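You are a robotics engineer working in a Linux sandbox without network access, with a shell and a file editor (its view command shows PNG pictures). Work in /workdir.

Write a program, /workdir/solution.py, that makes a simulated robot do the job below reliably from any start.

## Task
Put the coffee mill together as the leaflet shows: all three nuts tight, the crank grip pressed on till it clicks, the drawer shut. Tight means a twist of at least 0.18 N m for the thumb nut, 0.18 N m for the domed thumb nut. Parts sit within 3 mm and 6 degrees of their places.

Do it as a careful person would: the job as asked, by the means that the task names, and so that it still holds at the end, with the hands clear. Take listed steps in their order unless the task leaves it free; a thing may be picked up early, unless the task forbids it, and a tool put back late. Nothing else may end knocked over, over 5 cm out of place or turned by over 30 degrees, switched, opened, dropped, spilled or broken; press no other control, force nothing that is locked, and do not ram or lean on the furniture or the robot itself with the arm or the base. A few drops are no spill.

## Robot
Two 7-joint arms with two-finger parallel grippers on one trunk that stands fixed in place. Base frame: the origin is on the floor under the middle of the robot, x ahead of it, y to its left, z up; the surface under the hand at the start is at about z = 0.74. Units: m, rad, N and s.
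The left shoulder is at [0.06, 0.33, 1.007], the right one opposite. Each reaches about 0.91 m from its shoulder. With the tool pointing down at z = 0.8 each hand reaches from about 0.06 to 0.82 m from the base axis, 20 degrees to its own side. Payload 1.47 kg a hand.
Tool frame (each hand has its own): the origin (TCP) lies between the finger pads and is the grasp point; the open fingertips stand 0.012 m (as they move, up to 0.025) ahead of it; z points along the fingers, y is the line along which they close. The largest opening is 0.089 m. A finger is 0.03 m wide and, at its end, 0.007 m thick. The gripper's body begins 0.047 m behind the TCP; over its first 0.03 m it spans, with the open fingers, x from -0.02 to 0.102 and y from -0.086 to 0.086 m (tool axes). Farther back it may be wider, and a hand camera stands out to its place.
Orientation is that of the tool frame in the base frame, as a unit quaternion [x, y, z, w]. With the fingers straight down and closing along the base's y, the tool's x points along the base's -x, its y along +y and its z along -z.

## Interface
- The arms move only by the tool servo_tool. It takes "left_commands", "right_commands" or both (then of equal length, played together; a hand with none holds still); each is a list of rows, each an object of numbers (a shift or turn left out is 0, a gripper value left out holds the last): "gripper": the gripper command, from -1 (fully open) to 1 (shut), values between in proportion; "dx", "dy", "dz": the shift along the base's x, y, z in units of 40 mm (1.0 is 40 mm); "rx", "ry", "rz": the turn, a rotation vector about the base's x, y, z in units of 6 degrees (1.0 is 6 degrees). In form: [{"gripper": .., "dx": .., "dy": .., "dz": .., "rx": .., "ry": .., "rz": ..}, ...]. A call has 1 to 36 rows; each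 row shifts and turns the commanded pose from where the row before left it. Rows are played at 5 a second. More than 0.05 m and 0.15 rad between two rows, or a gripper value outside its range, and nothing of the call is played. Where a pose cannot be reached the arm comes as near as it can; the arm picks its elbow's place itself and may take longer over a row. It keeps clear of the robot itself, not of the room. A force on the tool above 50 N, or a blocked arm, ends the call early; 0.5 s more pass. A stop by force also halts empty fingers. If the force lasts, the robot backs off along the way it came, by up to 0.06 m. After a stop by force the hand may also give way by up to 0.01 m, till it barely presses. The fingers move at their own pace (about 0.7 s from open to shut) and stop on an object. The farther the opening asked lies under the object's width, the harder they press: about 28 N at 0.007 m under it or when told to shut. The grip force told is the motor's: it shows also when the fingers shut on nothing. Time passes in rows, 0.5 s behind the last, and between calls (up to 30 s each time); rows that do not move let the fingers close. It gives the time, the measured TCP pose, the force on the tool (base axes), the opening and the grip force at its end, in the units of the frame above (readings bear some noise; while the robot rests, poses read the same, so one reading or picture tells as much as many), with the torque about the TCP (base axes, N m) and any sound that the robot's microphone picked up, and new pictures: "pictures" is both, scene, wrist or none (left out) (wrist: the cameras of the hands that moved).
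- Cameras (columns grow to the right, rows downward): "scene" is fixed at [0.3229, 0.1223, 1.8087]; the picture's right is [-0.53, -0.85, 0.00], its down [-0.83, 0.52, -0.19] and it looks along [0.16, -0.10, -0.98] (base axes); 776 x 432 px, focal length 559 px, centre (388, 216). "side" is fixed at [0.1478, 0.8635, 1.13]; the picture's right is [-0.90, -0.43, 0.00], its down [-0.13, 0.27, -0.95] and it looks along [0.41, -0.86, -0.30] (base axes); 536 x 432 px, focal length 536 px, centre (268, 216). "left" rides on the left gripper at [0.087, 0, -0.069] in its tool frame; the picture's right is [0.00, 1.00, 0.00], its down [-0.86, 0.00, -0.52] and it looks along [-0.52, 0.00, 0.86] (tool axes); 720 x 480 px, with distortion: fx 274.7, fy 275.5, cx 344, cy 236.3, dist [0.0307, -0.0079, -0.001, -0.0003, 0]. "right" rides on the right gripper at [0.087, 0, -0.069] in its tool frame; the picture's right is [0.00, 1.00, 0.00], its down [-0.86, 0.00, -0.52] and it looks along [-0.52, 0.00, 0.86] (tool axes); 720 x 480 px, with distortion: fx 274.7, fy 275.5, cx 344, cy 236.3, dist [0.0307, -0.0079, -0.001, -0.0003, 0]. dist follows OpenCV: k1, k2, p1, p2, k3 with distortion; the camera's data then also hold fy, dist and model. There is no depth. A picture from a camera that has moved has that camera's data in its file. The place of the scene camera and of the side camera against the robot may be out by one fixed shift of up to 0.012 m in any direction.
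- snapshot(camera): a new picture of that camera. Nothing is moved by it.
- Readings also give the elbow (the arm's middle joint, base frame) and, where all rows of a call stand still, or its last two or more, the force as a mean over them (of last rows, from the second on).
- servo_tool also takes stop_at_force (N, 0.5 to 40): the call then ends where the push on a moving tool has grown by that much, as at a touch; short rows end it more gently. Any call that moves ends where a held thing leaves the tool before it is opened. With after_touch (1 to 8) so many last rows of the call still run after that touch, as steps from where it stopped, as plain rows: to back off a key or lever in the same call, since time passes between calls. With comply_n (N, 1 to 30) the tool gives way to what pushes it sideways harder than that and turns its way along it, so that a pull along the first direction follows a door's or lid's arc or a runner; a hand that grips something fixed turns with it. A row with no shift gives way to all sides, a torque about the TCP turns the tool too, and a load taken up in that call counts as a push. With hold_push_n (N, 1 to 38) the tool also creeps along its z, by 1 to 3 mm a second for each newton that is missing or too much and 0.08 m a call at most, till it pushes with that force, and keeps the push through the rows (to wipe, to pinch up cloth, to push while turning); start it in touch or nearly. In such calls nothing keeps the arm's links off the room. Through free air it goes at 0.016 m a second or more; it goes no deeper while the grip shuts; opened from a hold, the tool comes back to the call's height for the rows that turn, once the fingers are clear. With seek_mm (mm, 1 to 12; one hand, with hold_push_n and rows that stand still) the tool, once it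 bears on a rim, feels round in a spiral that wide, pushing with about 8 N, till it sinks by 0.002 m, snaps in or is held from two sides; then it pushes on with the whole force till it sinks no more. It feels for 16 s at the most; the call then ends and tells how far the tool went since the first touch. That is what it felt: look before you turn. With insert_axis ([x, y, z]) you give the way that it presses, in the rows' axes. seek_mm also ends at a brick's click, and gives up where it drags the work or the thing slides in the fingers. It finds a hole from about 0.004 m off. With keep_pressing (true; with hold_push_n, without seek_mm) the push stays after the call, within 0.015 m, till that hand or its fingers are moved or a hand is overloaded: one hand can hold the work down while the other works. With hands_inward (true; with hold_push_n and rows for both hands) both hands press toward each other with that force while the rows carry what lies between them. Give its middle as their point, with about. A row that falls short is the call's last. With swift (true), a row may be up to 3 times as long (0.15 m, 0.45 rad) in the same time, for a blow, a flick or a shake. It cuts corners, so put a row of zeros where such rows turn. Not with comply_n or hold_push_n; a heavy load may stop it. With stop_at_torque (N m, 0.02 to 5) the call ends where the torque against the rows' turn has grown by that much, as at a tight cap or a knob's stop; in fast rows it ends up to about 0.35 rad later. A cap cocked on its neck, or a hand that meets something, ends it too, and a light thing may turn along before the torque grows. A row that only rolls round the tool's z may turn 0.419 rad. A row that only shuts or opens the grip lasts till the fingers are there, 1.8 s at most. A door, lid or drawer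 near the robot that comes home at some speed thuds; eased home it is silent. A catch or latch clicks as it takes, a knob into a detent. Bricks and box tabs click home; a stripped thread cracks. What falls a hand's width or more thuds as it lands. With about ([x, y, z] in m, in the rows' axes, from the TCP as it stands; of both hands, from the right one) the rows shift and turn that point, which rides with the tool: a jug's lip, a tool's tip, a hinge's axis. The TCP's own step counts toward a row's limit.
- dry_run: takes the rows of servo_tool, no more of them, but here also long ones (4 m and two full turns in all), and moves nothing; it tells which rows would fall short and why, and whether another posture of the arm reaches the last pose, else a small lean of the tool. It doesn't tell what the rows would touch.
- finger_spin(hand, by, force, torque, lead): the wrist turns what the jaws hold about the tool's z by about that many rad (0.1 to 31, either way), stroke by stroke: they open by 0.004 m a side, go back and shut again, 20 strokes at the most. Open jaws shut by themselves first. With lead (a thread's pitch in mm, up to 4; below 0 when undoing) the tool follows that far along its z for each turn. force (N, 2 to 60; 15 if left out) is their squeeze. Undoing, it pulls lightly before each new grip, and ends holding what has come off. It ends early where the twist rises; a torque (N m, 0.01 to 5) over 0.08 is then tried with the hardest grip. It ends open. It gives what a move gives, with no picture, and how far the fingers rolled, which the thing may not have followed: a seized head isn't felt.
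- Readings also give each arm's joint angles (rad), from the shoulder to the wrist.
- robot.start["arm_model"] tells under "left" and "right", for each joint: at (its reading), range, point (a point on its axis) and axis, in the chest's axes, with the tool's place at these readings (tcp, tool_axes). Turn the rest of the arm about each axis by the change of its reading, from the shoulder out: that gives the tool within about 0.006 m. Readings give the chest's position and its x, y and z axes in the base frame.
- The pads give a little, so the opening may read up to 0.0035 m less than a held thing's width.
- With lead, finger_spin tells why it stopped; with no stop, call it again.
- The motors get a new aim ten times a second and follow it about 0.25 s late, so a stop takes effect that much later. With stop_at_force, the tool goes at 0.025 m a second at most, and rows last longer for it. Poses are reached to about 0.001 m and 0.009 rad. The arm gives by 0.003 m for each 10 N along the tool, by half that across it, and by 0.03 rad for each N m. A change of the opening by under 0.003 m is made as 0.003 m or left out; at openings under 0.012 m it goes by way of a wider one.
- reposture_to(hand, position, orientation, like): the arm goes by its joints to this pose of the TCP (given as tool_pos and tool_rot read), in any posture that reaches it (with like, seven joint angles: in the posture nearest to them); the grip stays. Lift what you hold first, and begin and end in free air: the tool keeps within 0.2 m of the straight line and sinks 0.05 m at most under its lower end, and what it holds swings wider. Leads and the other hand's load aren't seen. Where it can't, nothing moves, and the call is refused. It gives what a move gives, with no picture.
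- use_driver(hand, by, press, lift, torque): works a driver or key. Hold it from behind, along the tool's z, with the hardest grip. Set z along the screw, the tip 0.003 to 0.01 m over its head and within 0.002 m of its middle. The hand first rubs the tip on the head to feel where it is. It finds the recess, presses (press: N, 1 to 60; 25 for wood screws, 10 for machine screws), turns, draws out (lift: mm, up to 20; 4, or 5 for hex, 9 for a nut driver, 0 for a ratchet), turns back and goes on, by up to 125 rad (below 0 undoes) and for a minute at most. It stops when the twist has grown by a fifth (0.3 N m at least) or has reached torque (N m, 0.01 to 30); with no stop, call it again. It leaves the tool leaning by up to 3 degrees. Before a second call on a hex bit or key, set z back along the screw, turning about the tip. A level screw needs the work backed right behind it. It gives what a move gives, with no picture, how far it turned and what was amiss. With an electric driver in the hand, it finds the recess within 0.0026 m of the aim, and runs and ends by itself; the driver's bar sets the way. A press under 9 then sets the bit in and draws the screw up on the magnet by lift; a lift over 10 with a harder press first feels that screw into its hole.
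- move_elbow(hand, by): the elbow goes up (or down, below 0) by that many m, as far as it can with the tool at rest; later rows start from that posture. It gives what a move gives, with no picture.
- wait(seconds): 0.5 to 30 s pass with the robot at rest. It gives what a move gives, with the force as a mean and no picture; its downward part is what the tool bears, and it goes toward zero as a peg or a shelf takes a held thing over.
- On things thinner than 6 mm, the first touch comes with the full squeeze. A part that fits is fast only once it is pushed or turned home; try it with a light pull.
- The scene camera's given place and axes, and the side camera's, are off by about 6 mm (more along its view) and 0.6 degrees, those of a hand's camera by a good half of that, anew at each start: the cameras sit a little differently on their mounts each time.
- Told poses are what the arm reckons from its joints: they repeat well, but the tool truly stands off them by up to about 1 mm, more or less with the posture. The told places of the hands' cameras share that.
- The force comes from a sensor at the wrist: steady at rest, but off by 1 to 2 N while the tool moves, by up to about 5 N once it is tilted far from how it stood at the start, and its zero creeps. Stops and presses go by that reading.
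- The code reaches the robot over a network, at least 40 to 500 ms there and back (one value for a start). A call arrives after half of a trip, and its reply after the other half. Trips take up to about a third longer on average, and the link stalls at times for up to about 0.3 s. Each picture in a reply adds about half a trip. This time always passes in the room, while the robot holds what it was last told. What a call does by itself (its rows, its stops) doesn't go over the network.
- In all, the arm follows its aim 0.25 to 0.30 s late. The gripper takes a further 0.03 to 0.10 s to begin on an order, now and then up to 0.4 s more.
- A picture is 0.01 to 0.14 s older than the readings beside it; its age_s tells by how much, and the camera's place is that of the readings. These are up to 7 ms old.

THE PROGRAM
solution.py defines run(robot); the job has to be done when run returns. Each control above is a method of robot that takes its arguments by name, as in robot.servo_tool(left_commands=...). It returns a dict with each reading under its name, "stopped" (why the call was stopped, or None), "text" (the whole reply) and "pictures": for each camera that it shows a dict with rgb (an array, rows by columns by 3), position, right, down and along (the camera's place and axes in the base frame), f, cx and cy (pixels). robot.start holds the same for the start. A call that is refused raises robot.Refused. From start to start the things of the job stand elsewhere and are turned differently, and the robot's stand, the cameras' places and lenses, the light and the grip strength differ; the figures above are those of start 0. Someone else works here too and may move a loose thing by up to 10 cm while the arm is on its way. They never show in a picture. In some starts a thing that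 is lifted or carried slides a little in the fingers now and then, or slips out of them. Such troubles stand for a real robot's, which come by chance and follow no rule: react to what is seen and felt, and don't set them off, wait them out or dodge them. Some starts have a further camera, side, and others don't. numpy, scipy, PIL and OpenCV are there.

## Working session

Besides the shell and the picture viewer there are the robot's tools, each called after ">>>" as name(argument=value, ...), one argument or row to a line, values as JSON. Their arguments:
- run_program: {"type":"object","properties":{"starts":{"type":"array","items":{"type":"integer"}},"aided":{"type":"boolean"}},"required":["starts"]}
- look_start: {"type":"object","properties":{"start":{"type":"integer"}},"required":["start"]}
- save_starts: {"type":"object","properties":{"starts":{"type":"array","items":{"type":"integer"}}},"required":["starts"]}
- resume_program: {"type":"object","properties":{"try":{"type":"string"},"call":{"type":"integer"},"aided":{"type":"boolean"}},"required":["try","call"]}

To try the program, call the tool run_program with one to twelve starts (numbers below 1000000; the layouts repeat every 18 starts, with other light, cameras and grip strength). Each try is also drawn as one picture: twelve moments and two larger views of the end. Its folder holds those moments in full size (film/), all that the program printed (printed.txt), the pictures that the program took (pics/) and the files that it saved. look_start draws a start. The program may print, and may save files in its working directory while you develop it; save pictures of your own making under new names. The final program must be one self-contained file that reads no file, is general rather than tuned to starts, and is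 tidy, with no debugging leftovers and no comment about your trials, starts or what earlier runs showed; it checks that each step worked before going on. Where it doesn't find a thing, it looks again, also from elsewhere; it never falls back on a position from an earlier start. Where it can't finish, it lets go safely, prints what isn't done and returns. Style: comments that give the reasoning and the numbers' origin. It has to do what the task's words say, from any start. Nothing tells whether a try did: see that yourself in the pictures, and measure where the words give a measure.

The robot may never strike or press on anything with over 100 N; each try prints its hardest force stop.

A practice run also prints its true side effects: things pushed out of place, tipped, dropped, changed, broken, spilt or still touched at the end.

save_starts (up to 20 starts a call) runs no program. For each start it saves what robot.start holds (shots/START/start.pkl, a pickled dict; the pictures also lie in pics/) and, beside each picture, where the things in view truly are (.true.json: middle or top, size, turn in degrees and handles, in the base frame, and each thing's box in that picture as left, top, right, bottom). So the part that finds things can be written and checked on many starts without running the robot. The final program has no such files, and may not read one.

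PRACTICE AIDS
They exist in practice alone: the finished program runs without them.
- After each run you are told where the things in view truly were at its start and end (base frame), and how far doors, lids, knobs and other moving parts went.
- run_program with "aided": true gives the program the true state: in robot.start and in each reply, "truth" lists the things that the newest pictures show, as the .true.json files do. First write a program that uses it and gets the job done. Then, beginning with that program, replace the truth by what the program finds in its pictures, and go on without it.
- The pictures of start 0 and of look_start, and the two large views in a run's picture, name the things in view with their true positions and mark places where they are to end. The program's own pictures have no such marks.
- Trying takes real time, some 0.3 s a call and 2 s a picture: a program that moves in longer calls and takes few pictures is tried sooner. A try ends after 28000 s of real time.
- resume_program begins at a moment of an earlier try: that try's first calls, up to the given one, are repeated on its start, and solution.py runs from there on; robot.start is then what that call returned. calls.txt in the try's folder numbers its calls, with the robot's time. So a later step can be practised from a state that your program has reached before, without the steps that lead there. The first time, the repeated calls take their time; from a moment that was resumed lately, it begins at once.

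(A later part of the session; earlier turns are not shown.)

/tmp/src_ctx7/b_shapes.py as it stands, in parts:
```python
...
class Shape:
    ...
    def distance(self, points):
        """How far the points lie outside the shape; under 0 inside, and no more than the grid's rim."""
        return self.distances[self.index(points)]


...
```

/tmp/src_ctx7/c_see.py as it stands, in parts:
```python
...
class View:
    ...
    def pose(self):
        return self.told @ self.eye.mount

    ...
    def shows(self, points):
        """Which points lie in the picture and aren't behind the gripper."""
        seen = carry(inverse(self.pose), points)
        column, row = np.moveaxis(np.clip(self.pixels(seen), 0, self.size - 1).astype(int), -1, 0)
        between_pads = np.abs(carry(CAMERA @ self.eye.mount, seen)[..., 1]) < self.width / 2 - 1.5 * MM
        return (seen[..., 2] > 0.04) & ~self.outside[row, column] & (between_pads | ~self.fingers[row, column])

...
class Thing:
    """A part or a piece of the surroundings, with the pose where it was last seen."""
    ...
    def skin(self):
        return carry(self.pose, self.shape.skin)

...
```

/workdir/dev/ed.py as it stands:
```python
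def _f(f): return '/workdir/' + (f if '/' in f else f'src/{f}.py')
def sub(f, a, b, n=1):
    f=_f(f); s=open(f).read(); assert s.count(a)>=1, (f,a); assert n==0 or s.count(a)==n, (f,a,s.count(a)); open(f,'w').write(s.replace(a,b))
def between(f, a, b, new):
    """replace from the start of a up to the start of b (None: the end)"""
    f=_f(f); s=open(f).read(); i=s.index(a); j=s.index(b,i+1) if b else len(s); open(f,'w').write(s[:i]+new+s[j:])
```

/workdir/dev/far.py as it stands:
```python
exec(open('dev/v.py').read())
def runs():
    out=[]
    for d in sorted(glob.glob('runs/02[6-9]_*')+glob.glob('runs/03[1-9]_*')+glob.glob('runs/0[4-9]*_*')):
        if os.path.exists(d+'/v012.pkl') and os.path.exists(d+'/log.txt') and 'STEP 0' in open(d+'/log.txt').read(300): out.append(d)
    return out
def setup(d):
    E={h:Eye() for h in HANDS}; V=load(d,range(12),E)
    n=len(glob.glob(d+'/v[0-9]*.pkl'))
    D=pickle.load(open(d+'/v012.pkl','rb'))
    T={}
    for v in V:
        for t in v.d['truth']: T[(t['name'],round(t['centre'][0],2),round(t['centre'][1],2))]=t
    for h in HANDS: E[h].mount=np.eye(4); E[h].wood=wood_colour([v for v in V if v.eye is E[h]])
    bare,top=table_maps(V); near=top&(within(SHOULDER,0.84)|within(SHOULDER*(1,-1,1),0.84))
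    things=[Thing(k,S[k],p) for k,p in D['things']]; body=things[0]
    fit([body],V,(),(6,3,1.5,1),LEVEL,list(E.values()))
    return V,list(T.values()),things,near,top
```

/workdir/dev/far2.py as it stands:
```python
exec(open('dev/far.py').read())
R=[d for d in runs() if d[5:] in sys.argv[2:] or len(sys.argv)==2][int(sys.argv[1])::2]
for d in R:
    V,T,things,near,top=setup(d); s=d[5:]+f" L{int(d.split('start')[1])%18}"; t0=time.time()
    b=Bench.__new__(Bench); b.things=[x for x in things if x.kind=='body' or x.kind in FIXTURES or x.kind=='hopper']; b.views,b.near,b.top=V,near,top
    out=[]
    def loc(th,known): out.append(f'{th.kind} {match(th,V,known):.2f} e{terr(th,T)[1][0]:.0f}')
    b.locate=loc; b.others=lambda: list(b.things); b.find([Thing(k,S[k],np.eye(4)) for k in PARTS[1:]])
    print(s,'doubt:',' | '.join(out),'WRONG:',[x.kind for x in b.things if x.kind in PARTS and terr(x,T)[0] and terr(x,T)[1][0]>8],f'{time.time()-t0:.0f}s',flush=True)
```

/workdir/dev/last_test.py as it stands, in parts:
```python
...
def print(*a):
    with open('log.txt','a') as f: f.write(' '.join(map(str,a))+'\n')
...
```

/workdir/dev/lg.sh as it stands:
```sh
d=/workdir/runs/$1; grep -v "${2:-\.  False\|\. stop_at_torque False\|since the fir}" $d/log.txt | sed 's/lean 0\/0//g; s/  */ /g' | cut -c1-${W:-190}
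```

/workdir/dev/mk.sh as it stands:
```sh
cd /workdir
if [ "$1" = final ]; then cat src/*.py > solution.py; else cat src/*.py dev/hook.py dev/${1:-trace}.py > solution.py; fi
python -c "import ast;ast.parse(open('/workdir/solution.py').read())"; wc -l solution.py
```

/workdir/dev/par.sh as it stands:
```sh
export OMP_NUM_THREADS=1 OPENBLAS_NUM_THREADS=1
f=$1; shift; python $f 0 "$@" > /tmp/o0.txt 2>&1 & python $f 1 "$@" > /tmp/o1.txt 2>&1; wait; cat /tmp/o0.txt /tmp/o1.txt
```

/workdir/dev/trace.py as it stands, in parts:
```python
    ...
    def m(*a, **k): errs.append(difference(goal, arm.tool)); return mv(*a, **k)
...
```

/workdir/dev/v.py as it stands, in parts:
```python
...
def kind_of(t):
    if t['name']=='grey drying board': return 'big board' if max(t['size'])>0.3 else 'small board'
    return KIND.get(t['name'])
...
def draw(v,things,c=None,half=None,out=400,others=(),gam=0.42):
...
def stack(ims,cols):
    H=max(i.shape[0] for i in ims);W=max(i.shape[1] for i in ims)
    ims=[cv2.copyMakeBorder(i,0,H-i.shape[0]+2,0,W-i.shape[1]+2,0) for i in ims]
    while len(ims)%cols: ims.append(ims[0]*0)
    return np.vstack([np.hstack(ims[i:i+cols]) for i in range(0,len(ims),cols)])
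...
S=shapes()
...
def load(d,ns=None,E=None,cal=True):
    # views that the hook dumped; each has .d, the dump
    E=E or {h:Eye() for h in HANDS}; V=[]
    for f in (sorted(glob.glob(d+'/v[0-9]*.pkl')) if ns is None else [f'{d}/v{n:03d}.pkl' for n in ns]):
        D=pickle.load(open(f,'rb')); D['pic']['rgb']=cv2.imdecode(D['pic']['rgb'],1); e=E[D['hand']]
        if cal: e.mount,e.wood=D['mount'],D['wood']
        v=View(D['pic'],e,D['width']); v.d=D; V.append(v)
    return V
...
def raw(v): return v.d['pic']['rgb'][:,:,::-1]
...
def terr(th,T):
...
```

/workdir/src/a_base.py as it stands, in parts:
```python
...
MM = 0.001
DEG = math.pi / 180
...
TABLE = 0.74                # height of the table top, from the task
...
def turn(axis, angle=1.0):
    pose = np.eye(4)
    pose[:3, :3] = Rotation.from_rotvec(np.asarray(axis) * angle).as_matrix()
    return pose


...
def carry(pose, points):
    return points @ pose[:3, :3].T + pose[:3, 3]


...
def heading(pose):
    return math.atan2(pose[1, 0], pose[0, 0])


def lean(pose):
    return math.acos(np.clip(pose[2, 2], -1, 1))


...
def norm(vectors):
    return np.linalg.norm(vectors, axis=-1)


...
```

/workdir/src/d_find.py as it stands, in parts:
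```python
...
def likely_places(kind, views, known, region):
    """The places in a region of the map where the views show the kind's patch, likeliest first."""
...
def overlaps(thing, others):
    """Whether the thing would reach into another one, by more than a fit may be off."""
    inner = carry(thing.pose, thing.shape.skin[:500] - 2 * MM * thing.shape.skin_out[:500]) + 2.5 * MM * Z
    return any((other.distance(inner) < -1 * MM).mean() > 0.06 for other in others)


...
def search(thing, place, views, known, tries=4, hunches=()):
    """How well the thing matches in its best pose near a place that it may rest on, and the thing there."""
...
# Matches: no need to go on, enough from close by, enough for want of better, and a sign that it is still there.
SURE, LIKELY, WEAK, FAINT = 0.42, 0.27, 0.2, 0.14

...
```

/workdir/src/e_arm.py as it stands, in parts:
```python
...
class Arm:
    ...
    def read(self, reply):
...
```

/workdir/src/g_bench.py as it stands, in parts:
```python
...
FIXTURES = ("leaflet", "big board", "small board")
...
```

View /workdir/view/a.png

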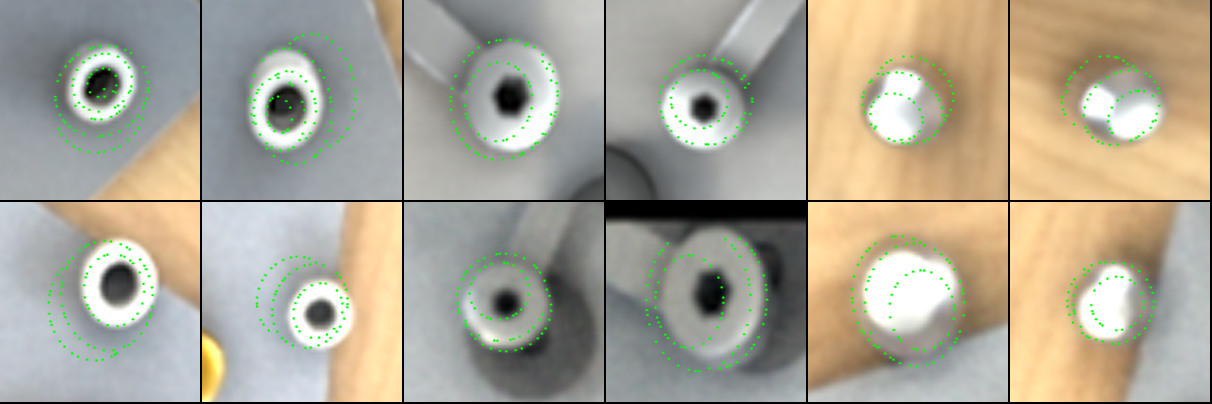

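```bash
cd /workdir; python - <<'E'
exec(open('dev/ed.py').read())
between('d_find','def overlaps(','def twins','''def overlaps(thing, others):
    """Whether the thing and another one would share room, even if a fit is 2.5 mm off in height."""
    def sunk(one, into):
        inner = carry(one.pose, one.shape.skin[:500] - 2 * MM * one.shape.skin_out[:500])
        return all((into.distance(inner + error * MM * Z) < -1 * MM).mean() > 0.06 for error in (-2.5, 2.5))

    return any(sunk(thing, other) or sunk(other, thing) for other in others)


''')
E
sh dev/par.sh dev/far2.py 029_start20 029_start28 031_start47 031_start43 031_start52 031_start48; sh dev/mk.sh; free -m | head -2
```

```text
029_start20 L2 doubt: spindle 0.33 e1 | dome 0.37 e1 WRONG: [] 63s
031_start43 L7 doubt: spindle 0.28 e4 | grip 0.34 e2 | dome 0.30 e2 | washer 0.45 e1 WRONG: [] 63s
031_start48 L12 doubt: spindle 0.28 e2 | grip 0.31 e1 | dome 0.25 e1 | nut 0.32 e1 WRONG: [] 60s
029_start28 L10 doubt: grip 0.26 e0 | dome 0.38 e1 | crank 0.30 e199 | nut 0.23 e1 WRONG: ['crank'] 83s
031_start47 L11 doubt: spindle 0.43 e1 | dome 0.32 e1 | bush 0.30 e595 WRONG: ['crank', 'bush'] 55s
031_start52 L16 doubt: spindle 0.32 e2 | grip 0.30 e10 | nut 0.25 e2 WRONG: ['grip'] 76s
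2169 solution.py
               total        used        free      shared  buff/cache   available
Mem:            3984         379        3435          13         404        3604
```

```bash
cd /workdir; cat > /tmp/b.py <<'E'
exec(open('dev/far.py').read())
ims=[]
for d in ('031_start47',):
    d='runs/'+d; V,T,things,near,top=setup(d)
    known=[x for x in things if x.kind not in('dome','spindle','grip','crank','bush') and (x.kind in FIXTURES or terr(x,T)[1][0]<10)]
    for p in likely_places('crank',V,known,near)[:5]:
        s,th=search(Thing('crank',S['crank'],np.eye(4)),p,V,known)
        t=min(T,key=lambda t:norm(p-t['centre'])); print(f'{s:.2f}',np.round(p,3),round(lean(th.pose)/DEG),t['name'],terr(th,T)[1])
        c=th.middle; vs=sorted([v for v in V if v.shows(c[None])[0]],key=lambda v:norm(v.pose[:3,3]-c))[:2]
        if s>0.2: ims+=[draw(v,[th],out=280) for v in vs]+[np.zeros((200,200,3),np.uint8)]*(2-len(vs))
cv2.imwrite('view/a.png',stack(ims,4))
E
python /tmp/b.py
```

```text
0.00 [ 0.487 -0.02   0.74 ] 0 thrust washer (np.float64(934.3955305169246), -176.0)
0.21 [ 0.601 -0.425  0.74 ] 25 red napkin (np.float64(284.59454283469387), -129.1346021164479)
0.47 [0.526 0.463 0.74 ] 0 white bush (np.float64(585.607373958101), -176.08150518423773)
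0.49 [ 0.631 -0.122  0.74 ] 1 crank (np.float64(0.6872449546842525), 0.1447992917544525)
0.16 [0.535 0.448 0.74 ] 0 white bush (np.float64(566.9307821922166), -175.6742112011725)
```

View /workdir/view/a.png

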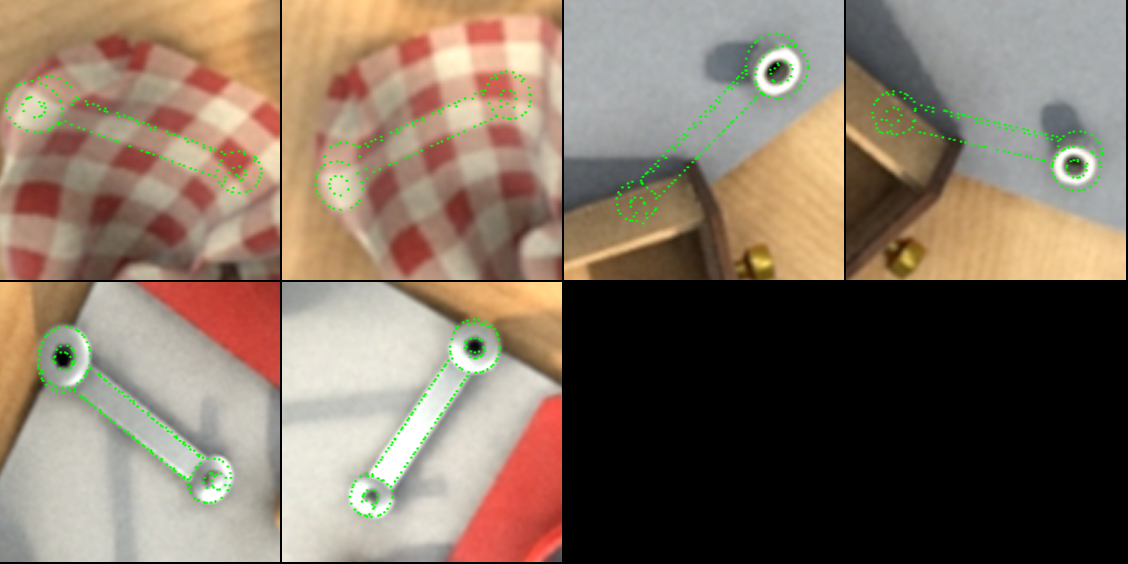

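```bash
cd /workdir; cat > /tmp/a.py <<'E'
exec(open('dev/far.py').read())
R=[d for d in runs() if d[5:8] in('028','029','031')][int(sys.argv[1])::2]
for d in R:
    V,T,things,near,top=setup(d); s=d[5:]
    known=[x for x in things if x.kind not in('dome','spindle','grip','crank','bush') and (x.kind in FIXTURES or terr(x,T)[1][0]<10)]
    for kind in ('bush','crank'):
        s+=f' | {kind} on'
        for on in ('bush','crank'):
            t=[t for t in T if kind_of(t)==on][0]; c=np.array(t['centre'])
            if on=='crank': c=c-turn(Z,t['yaw']*DEG)[:3,0]*0.042
            s+=f" {on} {search(Thing(kind,S[kind],np.eye(4)),np.r_[c[:2],TABLE],V,known)[0]:.2f}"
    print(s,flush=True)
E
sh dev/par.sh /tmp/a.py
```

```text
028_start0 | bush on bush 0.56 crank 0.31 | crank on bush 0.27 crank 0.55
028_start10 | bush on bush 0.60 crank 0.20 | crank on bush 0.16 crank 0.43
029_start18 | bush on bush 0.59 crank 0.29 | crank on bush 0.29 crank 0.50
029_start21 | bush on bush 0.56 crank 0.37 | crank on bush 0.38 crank 0.51
029_start24 | bush on bush 0.32 crank 0.46 | crank on bush 0.16 crank 0.58
029_start28 | bush on bush 0.56 crank 0.18 | crank on bush 0.15 crank 0.39
031_start40 | bush on bush 0.68 crank 0.37 | crank on bush 0.38 crank 0.60
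031_start43 | bush on bush 0.65 crank 0.24 | crank on bush 0.27 crank 0.41
031_start47 | bush on bush 0.51 crank 0.28 | crank on bush 0.18 crank 0.49
031_start49 | bush on bush 0.58 crank 0.19 | crank on bush 0.25 crank 0.49
031_start52 | bush on bush 0.67 crank 0.36 | crank on bush 0.12 crank 0.48
028_start1 | bush on bush 0.57 crank 0.38 | crank on bush 0.20 crank 0.64
028_start3 | bush on bush 0.56 crank 0.45 | crank on bush 0.27 crank 0.55
029_start20 | bush on bush 0.62 crank 0.36 | crank on bush 0.07 crank 0.61
029_start23 | bush on bush 0.61 crank 0.34 | crank on bush 0.19 crank 0.61
029_start27 | bush on bush 0.37 crank 0.27 | crank on bush 0.18 crank 0.48
029_start32 | bush on bush 0.69 crank 0.45 | crank on bush 0.18 crank 0.57
031_start42 | bush on bush 0.42 crank 0.35 | crank on bush 0.09 crank 0.61
031_start44 | bush on bush 0.52 crank 0.25 | crank on bush 0.32 crank 0.48
031_start48 | bush on bush 0.48 crank 0.28 | crank on bush 0.31 crank 0.58
031_start51 | bush on bush 0.47 crank 0.27 | crank on bush 0.30 crank 0.47
031_start53 | bush on bush 0.30 crank 0.32 | crank on bush 0.29 crank 0.55
```

```bash
cd /workdir; python - <<'E'
exec(open('dev/ed.py').read())
sub('d_find','SURE, LIKELY, WEAK, FAINT = 0.42, 0.27, 0.2, 0.14','SURE, LIKELY, WEAK, FAINT = 0.5, 0.27, 0.2, 0.14')
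E
cat dev/mock.py | head -70
```

```text
exec(open('/workdir/dev/v.py').read())
np.set_printoptions(precision=3,suppress=True,linewidth=200)
P=pickle.load(open('/workdir/dev/poses.pkl','rb'))
make_shapes=lambda: S
class R:
    Refused=Exception; start={}
def read(s,reply): s.tool=s.home; s.force=s.torque=np.zeros(3); s.joints=np.zeros(7); s.width=OPEN
Arm.read=read
def send(s,steps,width=None,**o):
    for st in steps: s.tool=nudged(s.tool,st)
    if s.part: s.hold(s.part,s.grasp)
    s.width=0.006
    return False
Job.follow_crank=lambda *a:None; Arm.send=send; Arm.reaches=lambda s,p:True; Arm.holds=lambda s,k:True; Arm.look=lambda s:None
fit=lambda *a,**k:1; match=lambda *a:1; fit_held=lambda p,t,g,v:(1,g)
OUT=[]
def desc(arm,t): return f"{arm.name[0]} t{np.degrees(norm(swing(t))):.0f} s{Posture(arm.shoulder,t).spin/DEG:.0f}"
class J(Job):
    def survey(s): pass
    def locate(s,t): pass
    def locate_mill(s,v): return v
    def orient_mill(s): pass
    def choose(s,part,g,here,there):
        c=super().choose(part,g,here,there); arm=s.arms[c[0]]
        OUT.append(f"{part.kind}[{desc(arm,here.way(c)[0]@g.frames[c[1]])}>{desc(arm,there.way(c)[0]@g.frames[c[1]])[2:]} {here.costs[c]:.0f}+{there.costs[c]:.0f}+{g.costs[c[1]]:.0f}]"); return c
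    def put(s,arm,pose,o): OUT.append(f"put{pose[:2,3].round(2)}"); super().put(arm,pose,o)
    def screw(s,nut,h=None):
        st,k=s.swing_round(nut,h); OUT.append(f"stroke{k/DEG:.0f}"+(' fork '+desc(s.right,s.right.tool) if h else ''))
    def press_grip(s,g): pass
for st in [k for k in sorted(P) if len(sys.argv)<3 or str(k) in sys.argv[2:]][int(sys.argv[1])::2]:
    j=J(R); j.things=[Thing(k,S[k],p) for k,p in P[st]]; j.mill=[t for t in j.things if t.kind=='body'][0]
    j.near=j.top=(MAP[...,0]>0.31)&(np.abs(MAP[...,1])<0.62); j.bare=j.top&(j.relief().heights(MAP,3)<TABLE+MM)&~within(np.array([0.63,-0.46]),0.09)
    OUT.clear(); t0=time.time()
    for name,f,*a in j.steps():
        try: f(*a)
        except Trouble as e: OUT.append(f'!!! {name}: {e}'); break
    print(st,round(time.time()-t0),'s',' '.join(OUT),flush=True)
```

```bash
cd /workdir; sed -i 's/^Job.follow_crank=/Arm.unwind=lambda s:setattr(s,"tool",s.home); Job.follow_crank=/' dev/mock.py; sh dev/par.sh dev/mock.py 8 15 | cut -c1-700; sh dev/mk.sh
```

```text
8 28 s body[l t0 s-119>t0 s52 1+0+1] put[0.52 0.1 ] spindle[l t57 s7>t45 s62 3+2+4] ring[l t13 s-128>t30 s34 1+3+2] hopper[r t1 s83>t0 s-21 0+1+0] nut[l t1 s-30>t0 s-63 1+1+0] stroke75 nut[l t1 s81>t0 s71 1+1+0] stroke75 bush[l t6 s87>t0 s4 1+1+3] washer[l t3 s5>t0 s4 2+1+3] crank[r t1 s74>t0 s-21 1+1+0] dome[l t2 s-56>t0 s4 1+1+0] stroke120 fork r t75 s-8 grip[r t1 s4>t0 s6 1+1+0] drawer[l t1 s82>t0 s135 1+3+0] !!! put the drawer in: the slot's floor isn't under the drawer
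2169 solution.py
```

>>> run_program(
  starts=[58,61,62,65,66,69,70],
  aided=true,
)

```text
start 58: the program ran to its end; ended at 2103 s after 1028 calls; force stops 0; side effects: none; picture: runs/033_start58/film.png
truly, at the start (base frame, m): coffee mill body middle [0.741, 0.214, 0.791], turned -114.0 degrees; burr spindle middle [0.583, 0.04, 0.8], turned 6.0 degrees; ring burr middle [0.714, 0.015, 0.76], turned 13.0 degrees; red hopper middle [0.721, -0.183, 0.772], turned -90.0 degrees; white bush middle [0.616, 0.343, 0.754], turned -126.0 degrees; thrust washer middle [0.799, -0.041, 0.749], turned 141.0 degrees; crank middle [0.561, -0.114, 0.754], turned 161.0 degrees; grounds drawer middle [0.761, 0.514, 0.772], turned -158.0 degrees; thumb nut middle [0.627, 0.487, 0.756], turned 152.0 degrees; thumb nut middle [0.668, 0.34, 0.756], turned -159.0 degrees; domed thumb nut middle [0.61, -0.02, 0.759], turned 76.0 degrees; crank grip middle [0.685, -0.08, 0.765], turned 75.0 degrees
truly, at the end (base frame, m): coffee mill body middle [0.593, 0.173, 0.791], turned -163.0 degrees; burr spindle middle [0.593, 0.173, 0.864], turned 32.0 degrees; ring burr middle [0.593, 0.174, 0.824], turned -157.0 degrees; red hopper middle [0.593, 0.174, 0.85], turned -164.0 degrees; white bush middle [0.594, 0.173, 0.88], turned -141.0 degrees; thrust washer middle [0.799, -0.041, 0.749], turned 141.0 degrees; crank middle [0.561, -0.114, 0.754], turned 161.0 degrees; grounds drawer middle [0.761, 0.514, 0.772], turned -158.0 degrees; thumb nut middle [0.558, 0.108, 0.839], turned 28.0 degrees; thumb nut middle [0.628, 0.238, 0.839], turned -119.0 degrees; domed thumb nut middle [0.61, -0.02, 0.759], turned 76.0 degrees; crank grip middle [0.685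, -0.08, 0.765], turned 75.0 degrees
Trouble: there is no place to set the washer down
Trouble: there is no place to set the washer down
Trouble: there is no place to set the washer down
Trouble: there is no place to set the washer down
Trouble: the grip can't be found
Trouble: there is no place to set the washer down
gave up fit the washer

start 61: the program ran to its end; ended at 2012 s after 1202 calls; force stops 0; side effects: none; picture: runs/033_start61/film.png
truly, at the start (base frame, m): coffee mill body middle [0.655, 0.114, 0.791], turned 167.0 degrees; burr spindle middle [0.535, -0.065, 0.809], turned -90.0 degrees; ring burr middle [0.699, -0.064, 0.757], turned 63.0 degrees; red hopper middle [0.618, -0.275, 0.772], turned -90.0 degrees; white bush middle [0.514, 0.36, 0.754], turned -140.0 degrees; thrust washer middle [0.64, -0.145, 0.752], turned -90.0 degrees; crank middle [0.685, -0.129, 0.76], turned 6.0 degrees; grounds drawer middle [0.656, 0.425, 0.772], turned 46.0 degrees; thumb nut middle [0.598, 0.239, 0.756], turned 74.0 degrees; thumb nut middle [0.551, 0.385, 0.756], turned -74.0 degrees; domed thumb nut middle [0.483, -0.194, 0.752], turned 153.0 degrees; crank grip middle [0.513, -0.137, 0.765], turned 57.0 degrees; grey drying board middle [0.59, -0.185, 0.748], turned -90.0 degrees
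truly, at the end (base frame, m): coffee mill body middle [0.487, 0.091, 0.791], turned -176.0 degrees; burr spindle middle [0.486, 0.091, 0.864], turned -65.0 degrees; ring burr middle [0.486, 0.092, 0.824], turned 45.0 degrees; red hopper middle [0.487, 0.091, 0.85], turned -176.0 degrees; white bush middle [0.486, 0.091, 0.88], turned 179.0 degrees; thrust washer middle [0.486, 0.091, 0.89], turned -96.0 degrees; crank middle [0.443, 0.088, 0.903], turned -176.0 degrees; grounds drawer middle [0.481, 0.167, 0.777], turned -176.0 degrees; thumb nut middle [0.535, 0.146, 0.839], turned 129.0 degrees; thumb nut middle [0.438, 0.036, 0.839], turned 125.0 degrees; domed thumb nut middle [0.485, 0.091, 0.923], turned -152.0 degrees; crank grip middle [0.4, 0.086, 0.915], turned 78.0 degrees; grey drying board middle [0.609, 0.336, 0.744], turned -80.0 degrees
Trouble: stopped in row 5 (right hand): the held thing left the tool; the commanded pose is now the measured one
Trouble: the drawer isn't shut
Trouble: the drawer isn't shut
Trouble: the drawer isn't shut
Trouble: the drawer isn't shut
Trouble: the drawer isn't shut
Trouble: the drawer isn't shut
gave up put the drawer in

start 62: the program ran to its end; ended at 1733 s after 985 calls; force stops 0; side effects: none; picture: runs/033_start62/film.png
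truly, at the start (base frame, m): coffee mill body middle [0.532, 0.112, 0.791], turned 39.0 degrees; burr spindle middle [0.367, -0.004, 0.754], turned -120.0 degrees; ring burr middle [0.589, -0.055, 0.759], turned 70.0 degrees; red hopper middle [0.518, -0.275, 0.772], turned -90.0 degrees; white bush middle [0.421, 0.291, 0.754], turned 174.0 degrees; thrust washer middle [0.487, -0.143, 0.752], turned 130.0 degrees; crank middle [0.43, -0.267, 0.764], turned -90.0 degrees; grounds drawer middle [0.571, 0.43, 0.772], turned -173.0 degrees; thumb nut middle [0.497, 0.279, 0.756], turned 98.0 degrees; thumb nut middle [0.414, 0.355, 0.756], turned -125.0 degrees; domed thumb nut middle [0.402, -0.099, 0.759], turned -172.0 degrees; crank grip middle [0.378, -0.235, 0.757], turned -30.0 degrees; grey drying board middle [0.507, 0.352, 0.744], turned -98.0 degrees; grey drying board middle [0.49, -0.185, 0.748], turned -90.0 degrees
truly, at the end (base frame, m): coffee mill body middle [0.51, 0.109, 0.791], turned -163.0 degrees; burr spindle middle [0.509, 0.109, 0.864], turned 130.0 degrees; ring burr middle [0.509, 0.109, 0.824], turned -127.0 degrees; red hopper middle [0.509, 0.11, 0.85], turned -163.0 degrees; white bush middle [0.509, 0.109, 0.88], turned 148.0 degrees; thrust washer middle [0.509, 0.109, 0.89], turned 158.0 degrees; crank middle [0.468, 0.096, 0.903], turned -161.0 degrees; grounds drawer middle [0.503, 0.129, 0.777], turned -163.0 degrees; thumb nut middle [0.544, 0.174, 0.839], turned 133.0 degrees; thumb nut middle [0.476, 0.044, 0.839], turned 122.0 degrees; domed thumb nut middle [0.507, 0.109, 0.923], turned -77.0 degrees; crank grip middle [0.427, 0.082, 0.914], turned 11.0 degrees; grey drying board middle [0.507, 0.352, 0.744], turned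 -98.0 degrees; grey drying board middle [0.49, -0.185, 0.748], turned -90.0 degrees; red napkin middle [0.658, -0.472, 0.761], its own corners [[0.663, -0.452, 0.741], [0.754, -0.496, 0.742], [0.721, -0.39, 0.741], [0.557, -0.434, 0.741]], 33% lying open
Trouble: the ring is no longer where it was
done

start 65: the program ran to its end; ended at 1519 s after 886 calls; force stops 0; side effects: cm body on the floor; cm burr broken; picture: runs/033_start65/film.png
truly, at the start (base frame, m): coffee mill body middle [0.635, 0.144, 0.791], turned 96.0 degrees; burr spindle middle [0.492, 0.028, 0.808], turned 180.0 degrees; ring burr middle [0.598, 0.003, 0.76], turned -26.0 degrees; red hopper middle [0.568, -0.225, 0.772], turned -90.0 degrees; white bush middle [0.527, 0.464, 0.754], turned -24.0 degrees; thrust washer middle [0.458, -0.047, 0.752], turned -110.0 degrees; crank middle [0.59, -0.118, 0.757], turned 176.0 degrees; grounds drawer middle [0.643, 0.489, 0.771], turned -122.0 degrees; thumb nut middle [0.486, 0.402, 0.756], turned -124.0 degrees; thumb nut middle [0.553, 0.303, 0.756], turned -143.0 degrees; domed thumb nut middle [0.45, -0.206, 0.759], turned 66.0 degrees; crank grip middle [0.505, -0.128, 0.765], turned 19.0 degrees; grey drying board middle [0.54, -0.135, 0.748], turned -90.0 degrees; grey drying board middle [0.566, 0.388, 0.744], turned -98.0 degrees
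truly, at the end (base frame, m): coffee mill body middle [0.017, 0.7, 0.051], turned -65.0 degrees; burr spindle middle [0.019, 0.704, 0.152], turned -95.0 degrees; ring burr middle [-7.794, 3.043, -59.992], turned -162.0 degrees; red hopper middle [0.016, 0.699, 0.11], turned -65.0 degrees; white bush middle [0.527, 0.464, 0.754], turned -25.0 degrees; thrust washer middle [0.458, -0.047, 0.752], turned -110.0 degrees; crank middle [0.59, -0.118, 0.757], turned 176.0 degrees; grounds drawer middle [0.643, 0.489, 0.771], turned -122.0 degrees; thumb nut middle [-0.052, 0.725, 0.099], turned 21.0 degrees; thumb nut middle [0.086, 0.674, 0.099], turned 155.0 degrees; domed thumb nut middle [0.45, -0.206, 0.759], turned 65.0 degrees; crank grip middle [0.505, -0.128, 0.765], turned 18.0 degrees; grey drying board middle [0.567, 0.388, 0.744], turned -98.0 degrees
Trouble: the nut isn't down on its seat
Trouble: the body is no longer where it was
Trouble: stopped in row 19 (left hand): the held thing left the tool; the commanded pose is now the measured one
Trouble: the mill can't be found
Trouble: the mill can't be found
Trouble: the mill can't be found
gave up screw a thumb nut on

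start 66: the program ran to its end; ended at 2125 s after 1187 calls; force stops 0; side effects: none; picture: runs/033_start66/film.png
truly, at the start (base frame, m): coffee mill body middle [0.591, 0.102, 0.791], turned 98.0 degrees; burr spindle middle [0.469, 0.023, 0.754], turned 26.0 degrees; ring burr middle [0.631, -0.027, 0.76], turned -177.0 degrees; red hopper middle [0.596, -0.272, 0.772], turned -88.0 degrees; white bush middle [0.51, 0.418, 0.754], turned 82.0 degrees; thrust washer middle [0.566, -0.103, 0.752], turned 118.0 degrees; crank middle [0.652, -0.121, 0.757], turned -5.0 degrees; grounds drawer middle [0.663, 0.405, 0.772], turned -21.0 degrees; thumb nut middle [0.449, 0.299, 0.752], turned 93.0 degrees; thumb nut middle [0.669, 0.241, 0.748], turned -125.0 degrees; domed thumb nut middle [0.429, -0.212, 0.751], turned 51.0 degrees; crank grip middle [0.424, -0.113, 0.757], turned 120.0 degrees; grey drying board middle [0.564, -0.183, 0.748], turned -88.0 degrees
truly, at the end (base frame, m): coffee mill body middle [0.556, 0.125, 0.791], turned -149.0 degrees; burr spindle middle [0.555, 0.125, 0.864], turned -95.0 degrees; ring burr middle [0.556, 0.126, 0.824], turned 18.0 degrees; red hopper middle [0.556, 0.125, 0.85], turned -149.0 degrees; white bush middle [0.556, 0.125, 0.88], turned 50.0 degrees; thrust washer middle [0.555, 0.125, 0.89], turned 151.0 degrees; crank middle [0.519, 0.102, 0.903], turned -148.0 degrees; grounds drawer middle [0.546, 0.144, 0.777], turned -149.0 degrees; thumb nut middle [0.574, 0.197, 0.839], turned 172.0 degrees; thumb nut middle [0.538, 0.054, 0.839], turned 147.0 degrees; domed thumb nut middle [0.554, 0.124, 0.923], turned 44.0 degrees; crank grip middle [0.483, 0.079, 0.914], turned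 90.0 degrees; grey drying board middle [0.567, 0.34, 0.744], turned -94.0 degrees
Trouble: something is in the way of the fingers at the spindle
Trouble: something is in the way of the fingers at the spindle
Trouble: something is in the way of the fingers at the spindle
Trouble: the bush doesn't sit in its place
Trouble: stopped in row 5 (left hand): the held thing left the tool; the commanded pose is now the measured one
Trouble: stopped in row 5 (left hand): the held thing left the tool; the commanded pose is now the measured one
done

start 69: the program ran to its end; ended at 1541 s after 913 calls; force stops 0; side effects: none; picture: runs/033_start69/film.png
truly, at the start (base frame, m): coffee mill body middle [0.678, 0.24, 0.791], turned -91.0 degrees; burr spindle middle [0.585, 0.085, 0.809], turned -90.0 degrees; ring burr middle [0.663, 0.097, 0.76], turned -30.0 degrees; red hopper middle [0.668, -0.125, 0.772], turned -90.0 degrees; white bush middle [0.775, 0.523, 0.754], turned 83.0 degrees; thrust washer middle [0.69, 0.005, 0.752], turned -90.0 degrees; crank middle [0.58, -0.117, 0.764], turned -90.0 degrees; grounds drawer middle [0.641, 0.53, 0.772], turned 112.0 degrees; thumb nut middle [0.739, 0.447, 0.756], turned 124.0 degrees; thumb nut middle [0.695, 0.388, 0.749], turned -6.0 degrees; domed thumb nut middle [0.52, 0.052, 0.751], turned 35.0 degrees; crank grip middle [0.571, -0.015, 0.765], turned 97.0 degrees; grey drying board middle [0.64, -0.035, 0.748], turned -90.0 degrees
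truly, at the end (base frame, m): coffee mill body middle [0.548, 0.227, 0.791], turned -159.0 degrees; burr spindle middle [0.547, 0.227, 0.864], turned -107.0 degrees; ring burr middle [0.548, 0.227, 0.824], turned 24.0 degrees; red hopper middle [0.548, 0.227, 0.85], turned -159.0 degrees; white bush middle [0.548, 0.227, 0.88], turned 63.0 degrees; thrust washer middle [0.548, 0.227, 0.89], turned -69.0 degrees; crank middle [0.508, 0.211, 0.903], turned -158.0 degrees; grounds drawer middle [0.541, 0.247, 0.777], turned -159.0 degrees; thumb nut middle [0.518, 0.16, 0.839], turned 28.0 degrees; thumb nut middle [0.578, 0.294, 0.839], turned 26.0 degrees; domed thumb nut middle [0.547, 0.226, 0.923], turned -38.0 degrees; crank grip middle [0.468, 0.194, 0.915], turned 116.0 degrees
done

start 70: the program ran to its end; ended at 2280 s after 1108 calls; force stops 0; side effects: none; picture: runs/033_start70/film.png
truly, at the start (base frame, m): coffee mill body middle [0.685, 0.053, 0.791], turned 110.0 degrees; burr spindle middle [0.546, -0.082, 0.808], turned 13.0 degrees; ring burr middle [0.698, -0.126, 0.757], turned -162.0 degrees; red hopper middle [0.618, -0.325, 0.772], turned -90.0 degrees; white bush middle [0.66, 0.247, 0.754], turned -153.0 degrees; thrust washer middle [0.64, -0.195, 0.752], turned -90.0 degrees; crank middle [0.508, -0.26, 0.757], turned 70.0 degrees; grounds drawer middle [0.691, 0.362, 0.772], turned 24.0 degrees; thumb nut middle [0.546, 0.169, 0.752], turned 6.0 degrees; thumb nut middle [0.563, 0.346, 0.756], turned -153.0 degrees; domed thumb nut middle [0.574, -0.184, 0.759], turned 129.0 degrees; crank grip middle [0.778, -0.195, 0.755], turned -93.0 degrees; grey drying board middle [0.59, -0.235, 0.748],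 turned -90.0 degrees; grey drying board middle [0.609, 0.286, 0.744], turned -87.0 degrees
truly, at the end (base frame, m): coffee mill body middle [0.488, 0.046, 0.791], turned -172.0 degrees; burr spindle middle [0.488, 0.046, 0.864], turned -2.0 degrees; ring burr middle [0.488, 0.046, 0.824], turned 20.0 degrees; red hopper middle [0.488, 0.047, 0.85], turned -172.0 degrees; white bush middle [0.488, 0.047, 0.88], turned 132.0 degrees; thrust washer middle [0.488, 0.047, 0.89], turned -71.0 degrees; crank middle [0.445, 0.041, 0.903], turned -172.0 degrees; grounds drawer middle [0.486, 0.068, 0.777], turned -172.0 degrees; thumb nut middle [0.532, 0.105, 0.839], turned 36.0 degrees; thumb nut middle [0.443, -0.012, 0.839], turned 75.0 degrees; domed thumb nut middle [0.487, 0.046, 0.923], turned 101.0 degrees; crank grip middle [0.403, 0.035, 0.915], turned -117.0 degrees; grey drying board middle [0.609, 0.286, 0.744], turned -87.0 degrees; grey drying board middle [0.59, -0.235, 0.748], turned -90.0 degrees
Trouble: the grip can't be found
done
```

```bash
cd /workdir; W=200 sh dev/lg.sh 033_start65 | awk '/STEP 5/{f=1} f' | head -50
```

```text
[262 444s] STEP 5 screw a thumb nut on cpu 128
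[274 464s] close nut 0.65 err [-0.5 0.2 -1. ] 
[275 464s] plan nut l t0 s67 > l t0 s-84 1+1+1
[284 479s] picked w 24.8 F [ 0.2 -0.1 -1.6]
[288 487s] sight held 0.49 [-0.1 0.4 0.3] [ 0.2 0.3 -0. ] err [-0.9 0.6 -0.3] lean 1/0 | base 0.54 err [ 0.5 0.4 -0.1] yaw 0.1 rel [-1.5 0.2 -0.2]
[291 491s] sight held 0.48 [0. 0.4 0.3] [ 0.3 0.4 -0. ] err [-0.9 0.1 -0.5] lean 0/1 | base 0.49 err [-0.1 0.3 -0.5] yaw -0.2 rel [-0.8 -0.1 -0.1]
[296 497s] . stop_at_force True [ -0.7 -0.3 -12.4] z 867.0 yaw 66 F [-0.1 0.1 -0.5] Tz 0.0 w 24.8
[296 497s] work_in True [-0. 0.2 0.7] F [-0.1 0.1 -0.5]
[305 510s] seated True nut 0.41 [-0.8 -0.3 -1. ] [-2. -1. -0.] | mill 0.33 err [1.1 0.5 0. ] yaw -0.3
[305 510s] stroke 75
[381 659s] screwed 40 ssssssssssssssssssssssssssssS 18 18 15 12 7 6 13 24 25 25 29
[389 670s] seated True nut 0.42 [-0.7 -0. -1.2] [-0. -1. 0.] | mill 0.32 err [ 1.1 1. -0. ] yaw -0.3
[389 670s] STEP 6 screw a thumb nut on cpu 134
[399 688s] close nut 0.64 err [-0.5 1. -1.2] 
[400 688s] plan nut l t0 s0 > l t0 s45 1+1+1
[410 705s] picked w 24.0 F [ 0.2 0.5 -1. ]
[414 710s] sight held 0.52 [ 0.5 0.3 -0. ] [-0. 2.1 0. ] err [ 0.6 1. -0.2] lean 2/1 | base 0.41 err [ 1. 0.6 -0.2] yaw -0.4 rel [-0.4 0.4 0. ]
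[420 716s] sight held 0.53 [0.5 0.4 0.1] [-0.2 2.5 0.1] err [0.4 0.7 0.3] lean 0/2 | base 0.44 err [ 0.9 0.9 -0.2] yaw -0.3 rel [-0.5 -0.2 0.4]
[425 723s] . stop_at_force True [ 0.4 0.1 -12.2] z 866.9 yaw -148 F [ 0.2 0.3 -0.3] Tz 0.0 w 24.0
[425 723s] work_in True [-0.6 0.2 0.5] F [ 0.2 0.3 -0.3]
[434 735s] seated True nut 0.48 [-0.1 0.7 -1. ] [-0. -1. -0.] | mill 0.39 err [-0.1 -1.3 -0.3] yaw -0.2
[434 735s] stroke 80
[507 886s] screwed 32 ssssssssssssssssssssssssssS 5 6 14 24 30
[515 898s] seated False nut 0.46 [-2.4 3.8 -1. ] [-0. -1. -0.] | mill 0.29 err [ 0.2 -2.2 -0.2] yaw -2.1
[515 898s] TROUBLE in install the nut isn't down on its seat
[535 928s] seated False nut 0.20 [-1.8 -4.5 -0.8] [-1. -0. -0.] | mill 0.38 err [-0. -0.5 -0.5] yaw -0.2
[545 940s] close nut 0.47 err [-0.8 -0. -0.8] 
[546 940s] plan nut l t15 s61 > l t15 s68 1+1+2
[558 959s] picked w 24.8 F [ -1.5 -2.1 -10.3]
[562 962s] TROUBLE in sight the body is no longer where it was
[564 966s] ! servo_tool {'stopped': 'stopped in row 19 (left hand): the held thing left the tool; the commanded pose is now the measured one', 'stopped in row 19 (left hand)': 'the held thing left the
[564 966s] TROUBLE in back_off stopped in row 19 (left hand): the held thing left the tool; the commanded pose is now the measured one
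[565 968s] ! servo_tool {'heard': 'crash, thud'}
[670 1154s] TROUBLE in locate_mill the mill can't be found
[775 1330s] TROUBLE in locate_mill the mill can't be found
[879 1507s] TROUBLE in locate_mill the mill can't be found
[879 1507s] GAVE UP it went wrong six times
[886 1519s] END cpu 239
```

```bash
cd /workdir; cat > /tmp/b.py <<'E'
exec(open('dev/v.py').read())
np.set_printoptions(precision=4,suppress=True,linewidth=200)
d='runs/033_start65'
fs=sorted(glob.glob(d+'/v[0-9]*.pkl')); C=[pickle.load(open(f,'rb'))['call'] for f in fs]
ns=[i for i,c in enumerate(C) if 428<c<=535]; V=load(d,ns); ims=[]
for n,v in zip(ns,V):
    T=v.d['truth']; b=[t for t in T if kind_of(t)=='body'][0]; m=[p for k,p in v.d['things'] if k=='body'][0]
    print(n,v.d['call'],v.d['label'],'true',b['centre'],b['yaw'],'est',m[:2,3],round(heading(m)/DEG,1),[t['centre'] for t in T if kind_of(t)=='nut'],[t['yaw'] for t in T if kind_of(t)=='hopper'])
    ims.append(cv2.resize(raw(v),(420,280)))
cv2.imwrite('view/a.png',stack(ims,3))
E
python /tmp/b.py
```

```text
68 430 ('seated', 'nut') true [0.499, 0.16, 0.791] -172.0 est [0.4996 0.1598] -172.3 [[0.544, 0.218, 0.845], [0.455, 0.101, 0.839]] [-172.0]
69 434 ('seated', 'nut') true [0.499, 0.16, 0.791] -172.0 est [0.4996 0.1598] -172.3 [[0.544, 0.218, 0.845], [0.455, 0.101, 0.839]] [-172.0]
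70 511 ('seated', 'nut') true [0.494, 0.163, 0.791] -168.0 est [0.4989 0.1586] -172.2 [[0.535, 0.225, 0.839], [0.454, 0.102, 0.839]] [-168.0]
71 515 ('seated', 'nut') true [0.494, 0.163, 0.791] -168.0 est [0.4989 0.1586] -172.2 [[0.535, 0.225, 0.839], [0.454, 0.102, 0.839]] [-168.0]
72 522 ('seated', 'nut') true [0.494, 0.163, 0.791] -168.0 est [0.4942 0.1608] -170.1 [[0.535, 0.225, 0.839], [0.454, 0.102, 0.839]] [-168.0]
73 525 ('seated', 'nut') true [0.494, 0.163, 0.791] -168.0 est [0.4942 0.1608] -170.1 [[0.535, 0.225, 0.839], [0.454, 0.102, 0.839]] [-168.0]
74 528 ('seated', 'nut') true [0.494, 0.163, 0.791] -168.0 est [0.4942 0.1608] -170.1 [[0.535, 0.225, 0.839], [0.454, 0.102, 0.839]] [-168.0]
75 531 ('seated', 'nut') true [0.494, 0.163, 0.791] -168.0 est [0.4947 0.1634] -168.2 [[0.535, 0.225, 0.839], [0.454, 0.102, 0.839]] [-168.0]
76 535 ('seated', 'nut') true [0.494, 0.163, 0.791] -168.0 est [0.4947 0.1634] -168.2 [[0.535, 0.225, 0.839], [0.454, 0.102, 0.839]] [-168.0]
```

View /workdir/view/a.png

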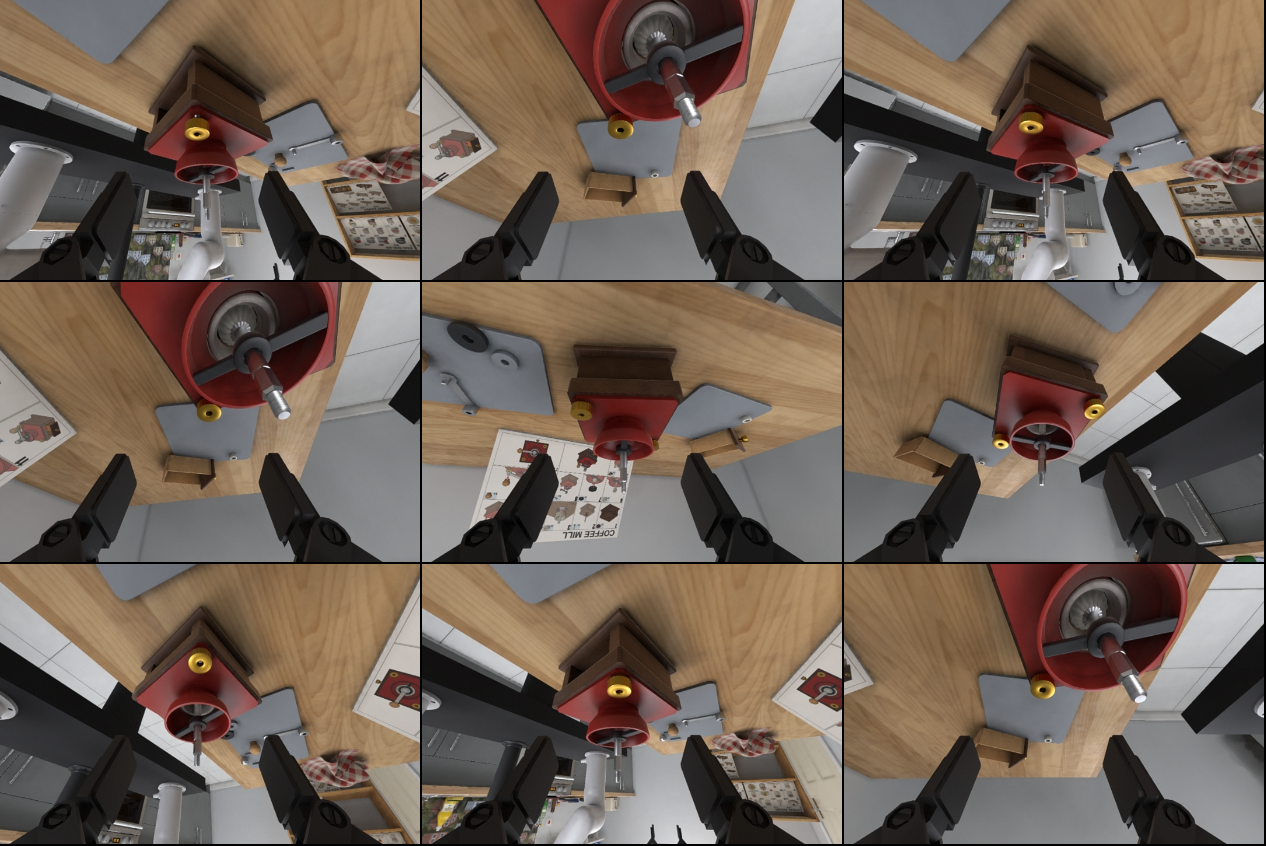

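```bash
cd /workdir; ls runs/033_start65 | grep -v "^v[0-9]" | tr '\n' ' '; sed -n '440,452p' runs/033_start65/calls.txt | cut -c1-330; cat > /tmp/b.py <<'E'
exec(open('dev/v.py').read())
np.set_printoptions(precision=1,suppress=True,linewidth=200)
for d in sorted(glob.glob('runs/033_*')+glob.glob('runs/031_*')):
    last=None; s=d[5:]
    for f in sorted(glob.glob(d+'/v[0-9]*.pkl')):
        D=pickle.load(open(f,'rb')); b=[t for t in D['truth'] if kind_of(t)=='body']
        if not b: continue
        c=np.r_[np.array(b[0]['centre'][:2])*1000,b[0]['yaw']]
        if last is not None and (norm(c[:2]-last[:2])>1.5 or abs(c[2]-last[2])>1.5) and D['label'][0] not in('orient','put'): s+=f" | {D['call']} {D['label']} {c-last}"
        last=c
    print(s[:400])
E
python /tmp/b.py
```

```text
calls.txt film film.png log.txt pics printed.txt settle.txt solution.py state01.pkl state02.pkl state03.pkl state04.pkl state05.pkl state06.pkl 440 746.4 s servo_tool
441 747.3 s servo_tool
442 750.1 s servo_tool
443 751.0 s servo_tool
444 751.9 s servo_tool
445 752.8 s servo_tool
446 753.6 s servo_tool
447 754.7 s servo_tool
448 756.4 s servo_tool
449 759.1 s servo_tool
450 760.7 s servo_tool
451 763.5 s servo_tool
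452 765.0 s servo_tool
031_start40 | 705 ('seated', 'nut') [-7.  7.  4.]
031_start42 | 186 ('seated', 'ring') [-2.  4. -1.] | 464 ('seated', 'nut') [-6.  7.  4.]
031_start43 | 518 ('seated', 'nut') [-2.  3.  3.] | 591 ('seated', 'nut') [-4.  3.  3.]
031_start44
031_start47 | 754 ('seated', 'nut') [-4.  4.  4.]
031_start48 | 585 ('seated', 'nut') [-6.  1.  5.]
031_start49 | 303 ('seated', 'nut') [-2. -1. -2.] | 419 ('seated', 'nut') [-2.  2.  2.]
031_start51 | 99 ('seated', 'spindle') [-1.  2.  0.]
031_start52 | 733 ('seated', 'nut') [-3.  2.  2.]
031_start53 | 300 ('seated', 'nut') [-2. -1. -1.] | 450 ('seated', 'nut') [-4.  2.  3.]
033_start58 | 564 ('seated', 'nut') [-5.  3.  5.]
033_start61 | 507 ('seated', 'nut') [  -4.    4. -356.]
033_start62 | 605 ('seated', 'nut') [-5.  3.  4.]
033_start65 | 511 ('seated', 'nut') [-5.  3.  4.] | 562 ('sight', 'body') [13. 24. -5.] | 569 ('sight', 'body') [-490.  513.  108.]
033_start66 | 666 ('seated', 'nut') [-7.  1.  5.]
033_start69 | 510 ('seated', 'nut') [-6.  3.  4.]
033_start70 | 500 ('seated', 'nut') [-3.  2.  3.]
```

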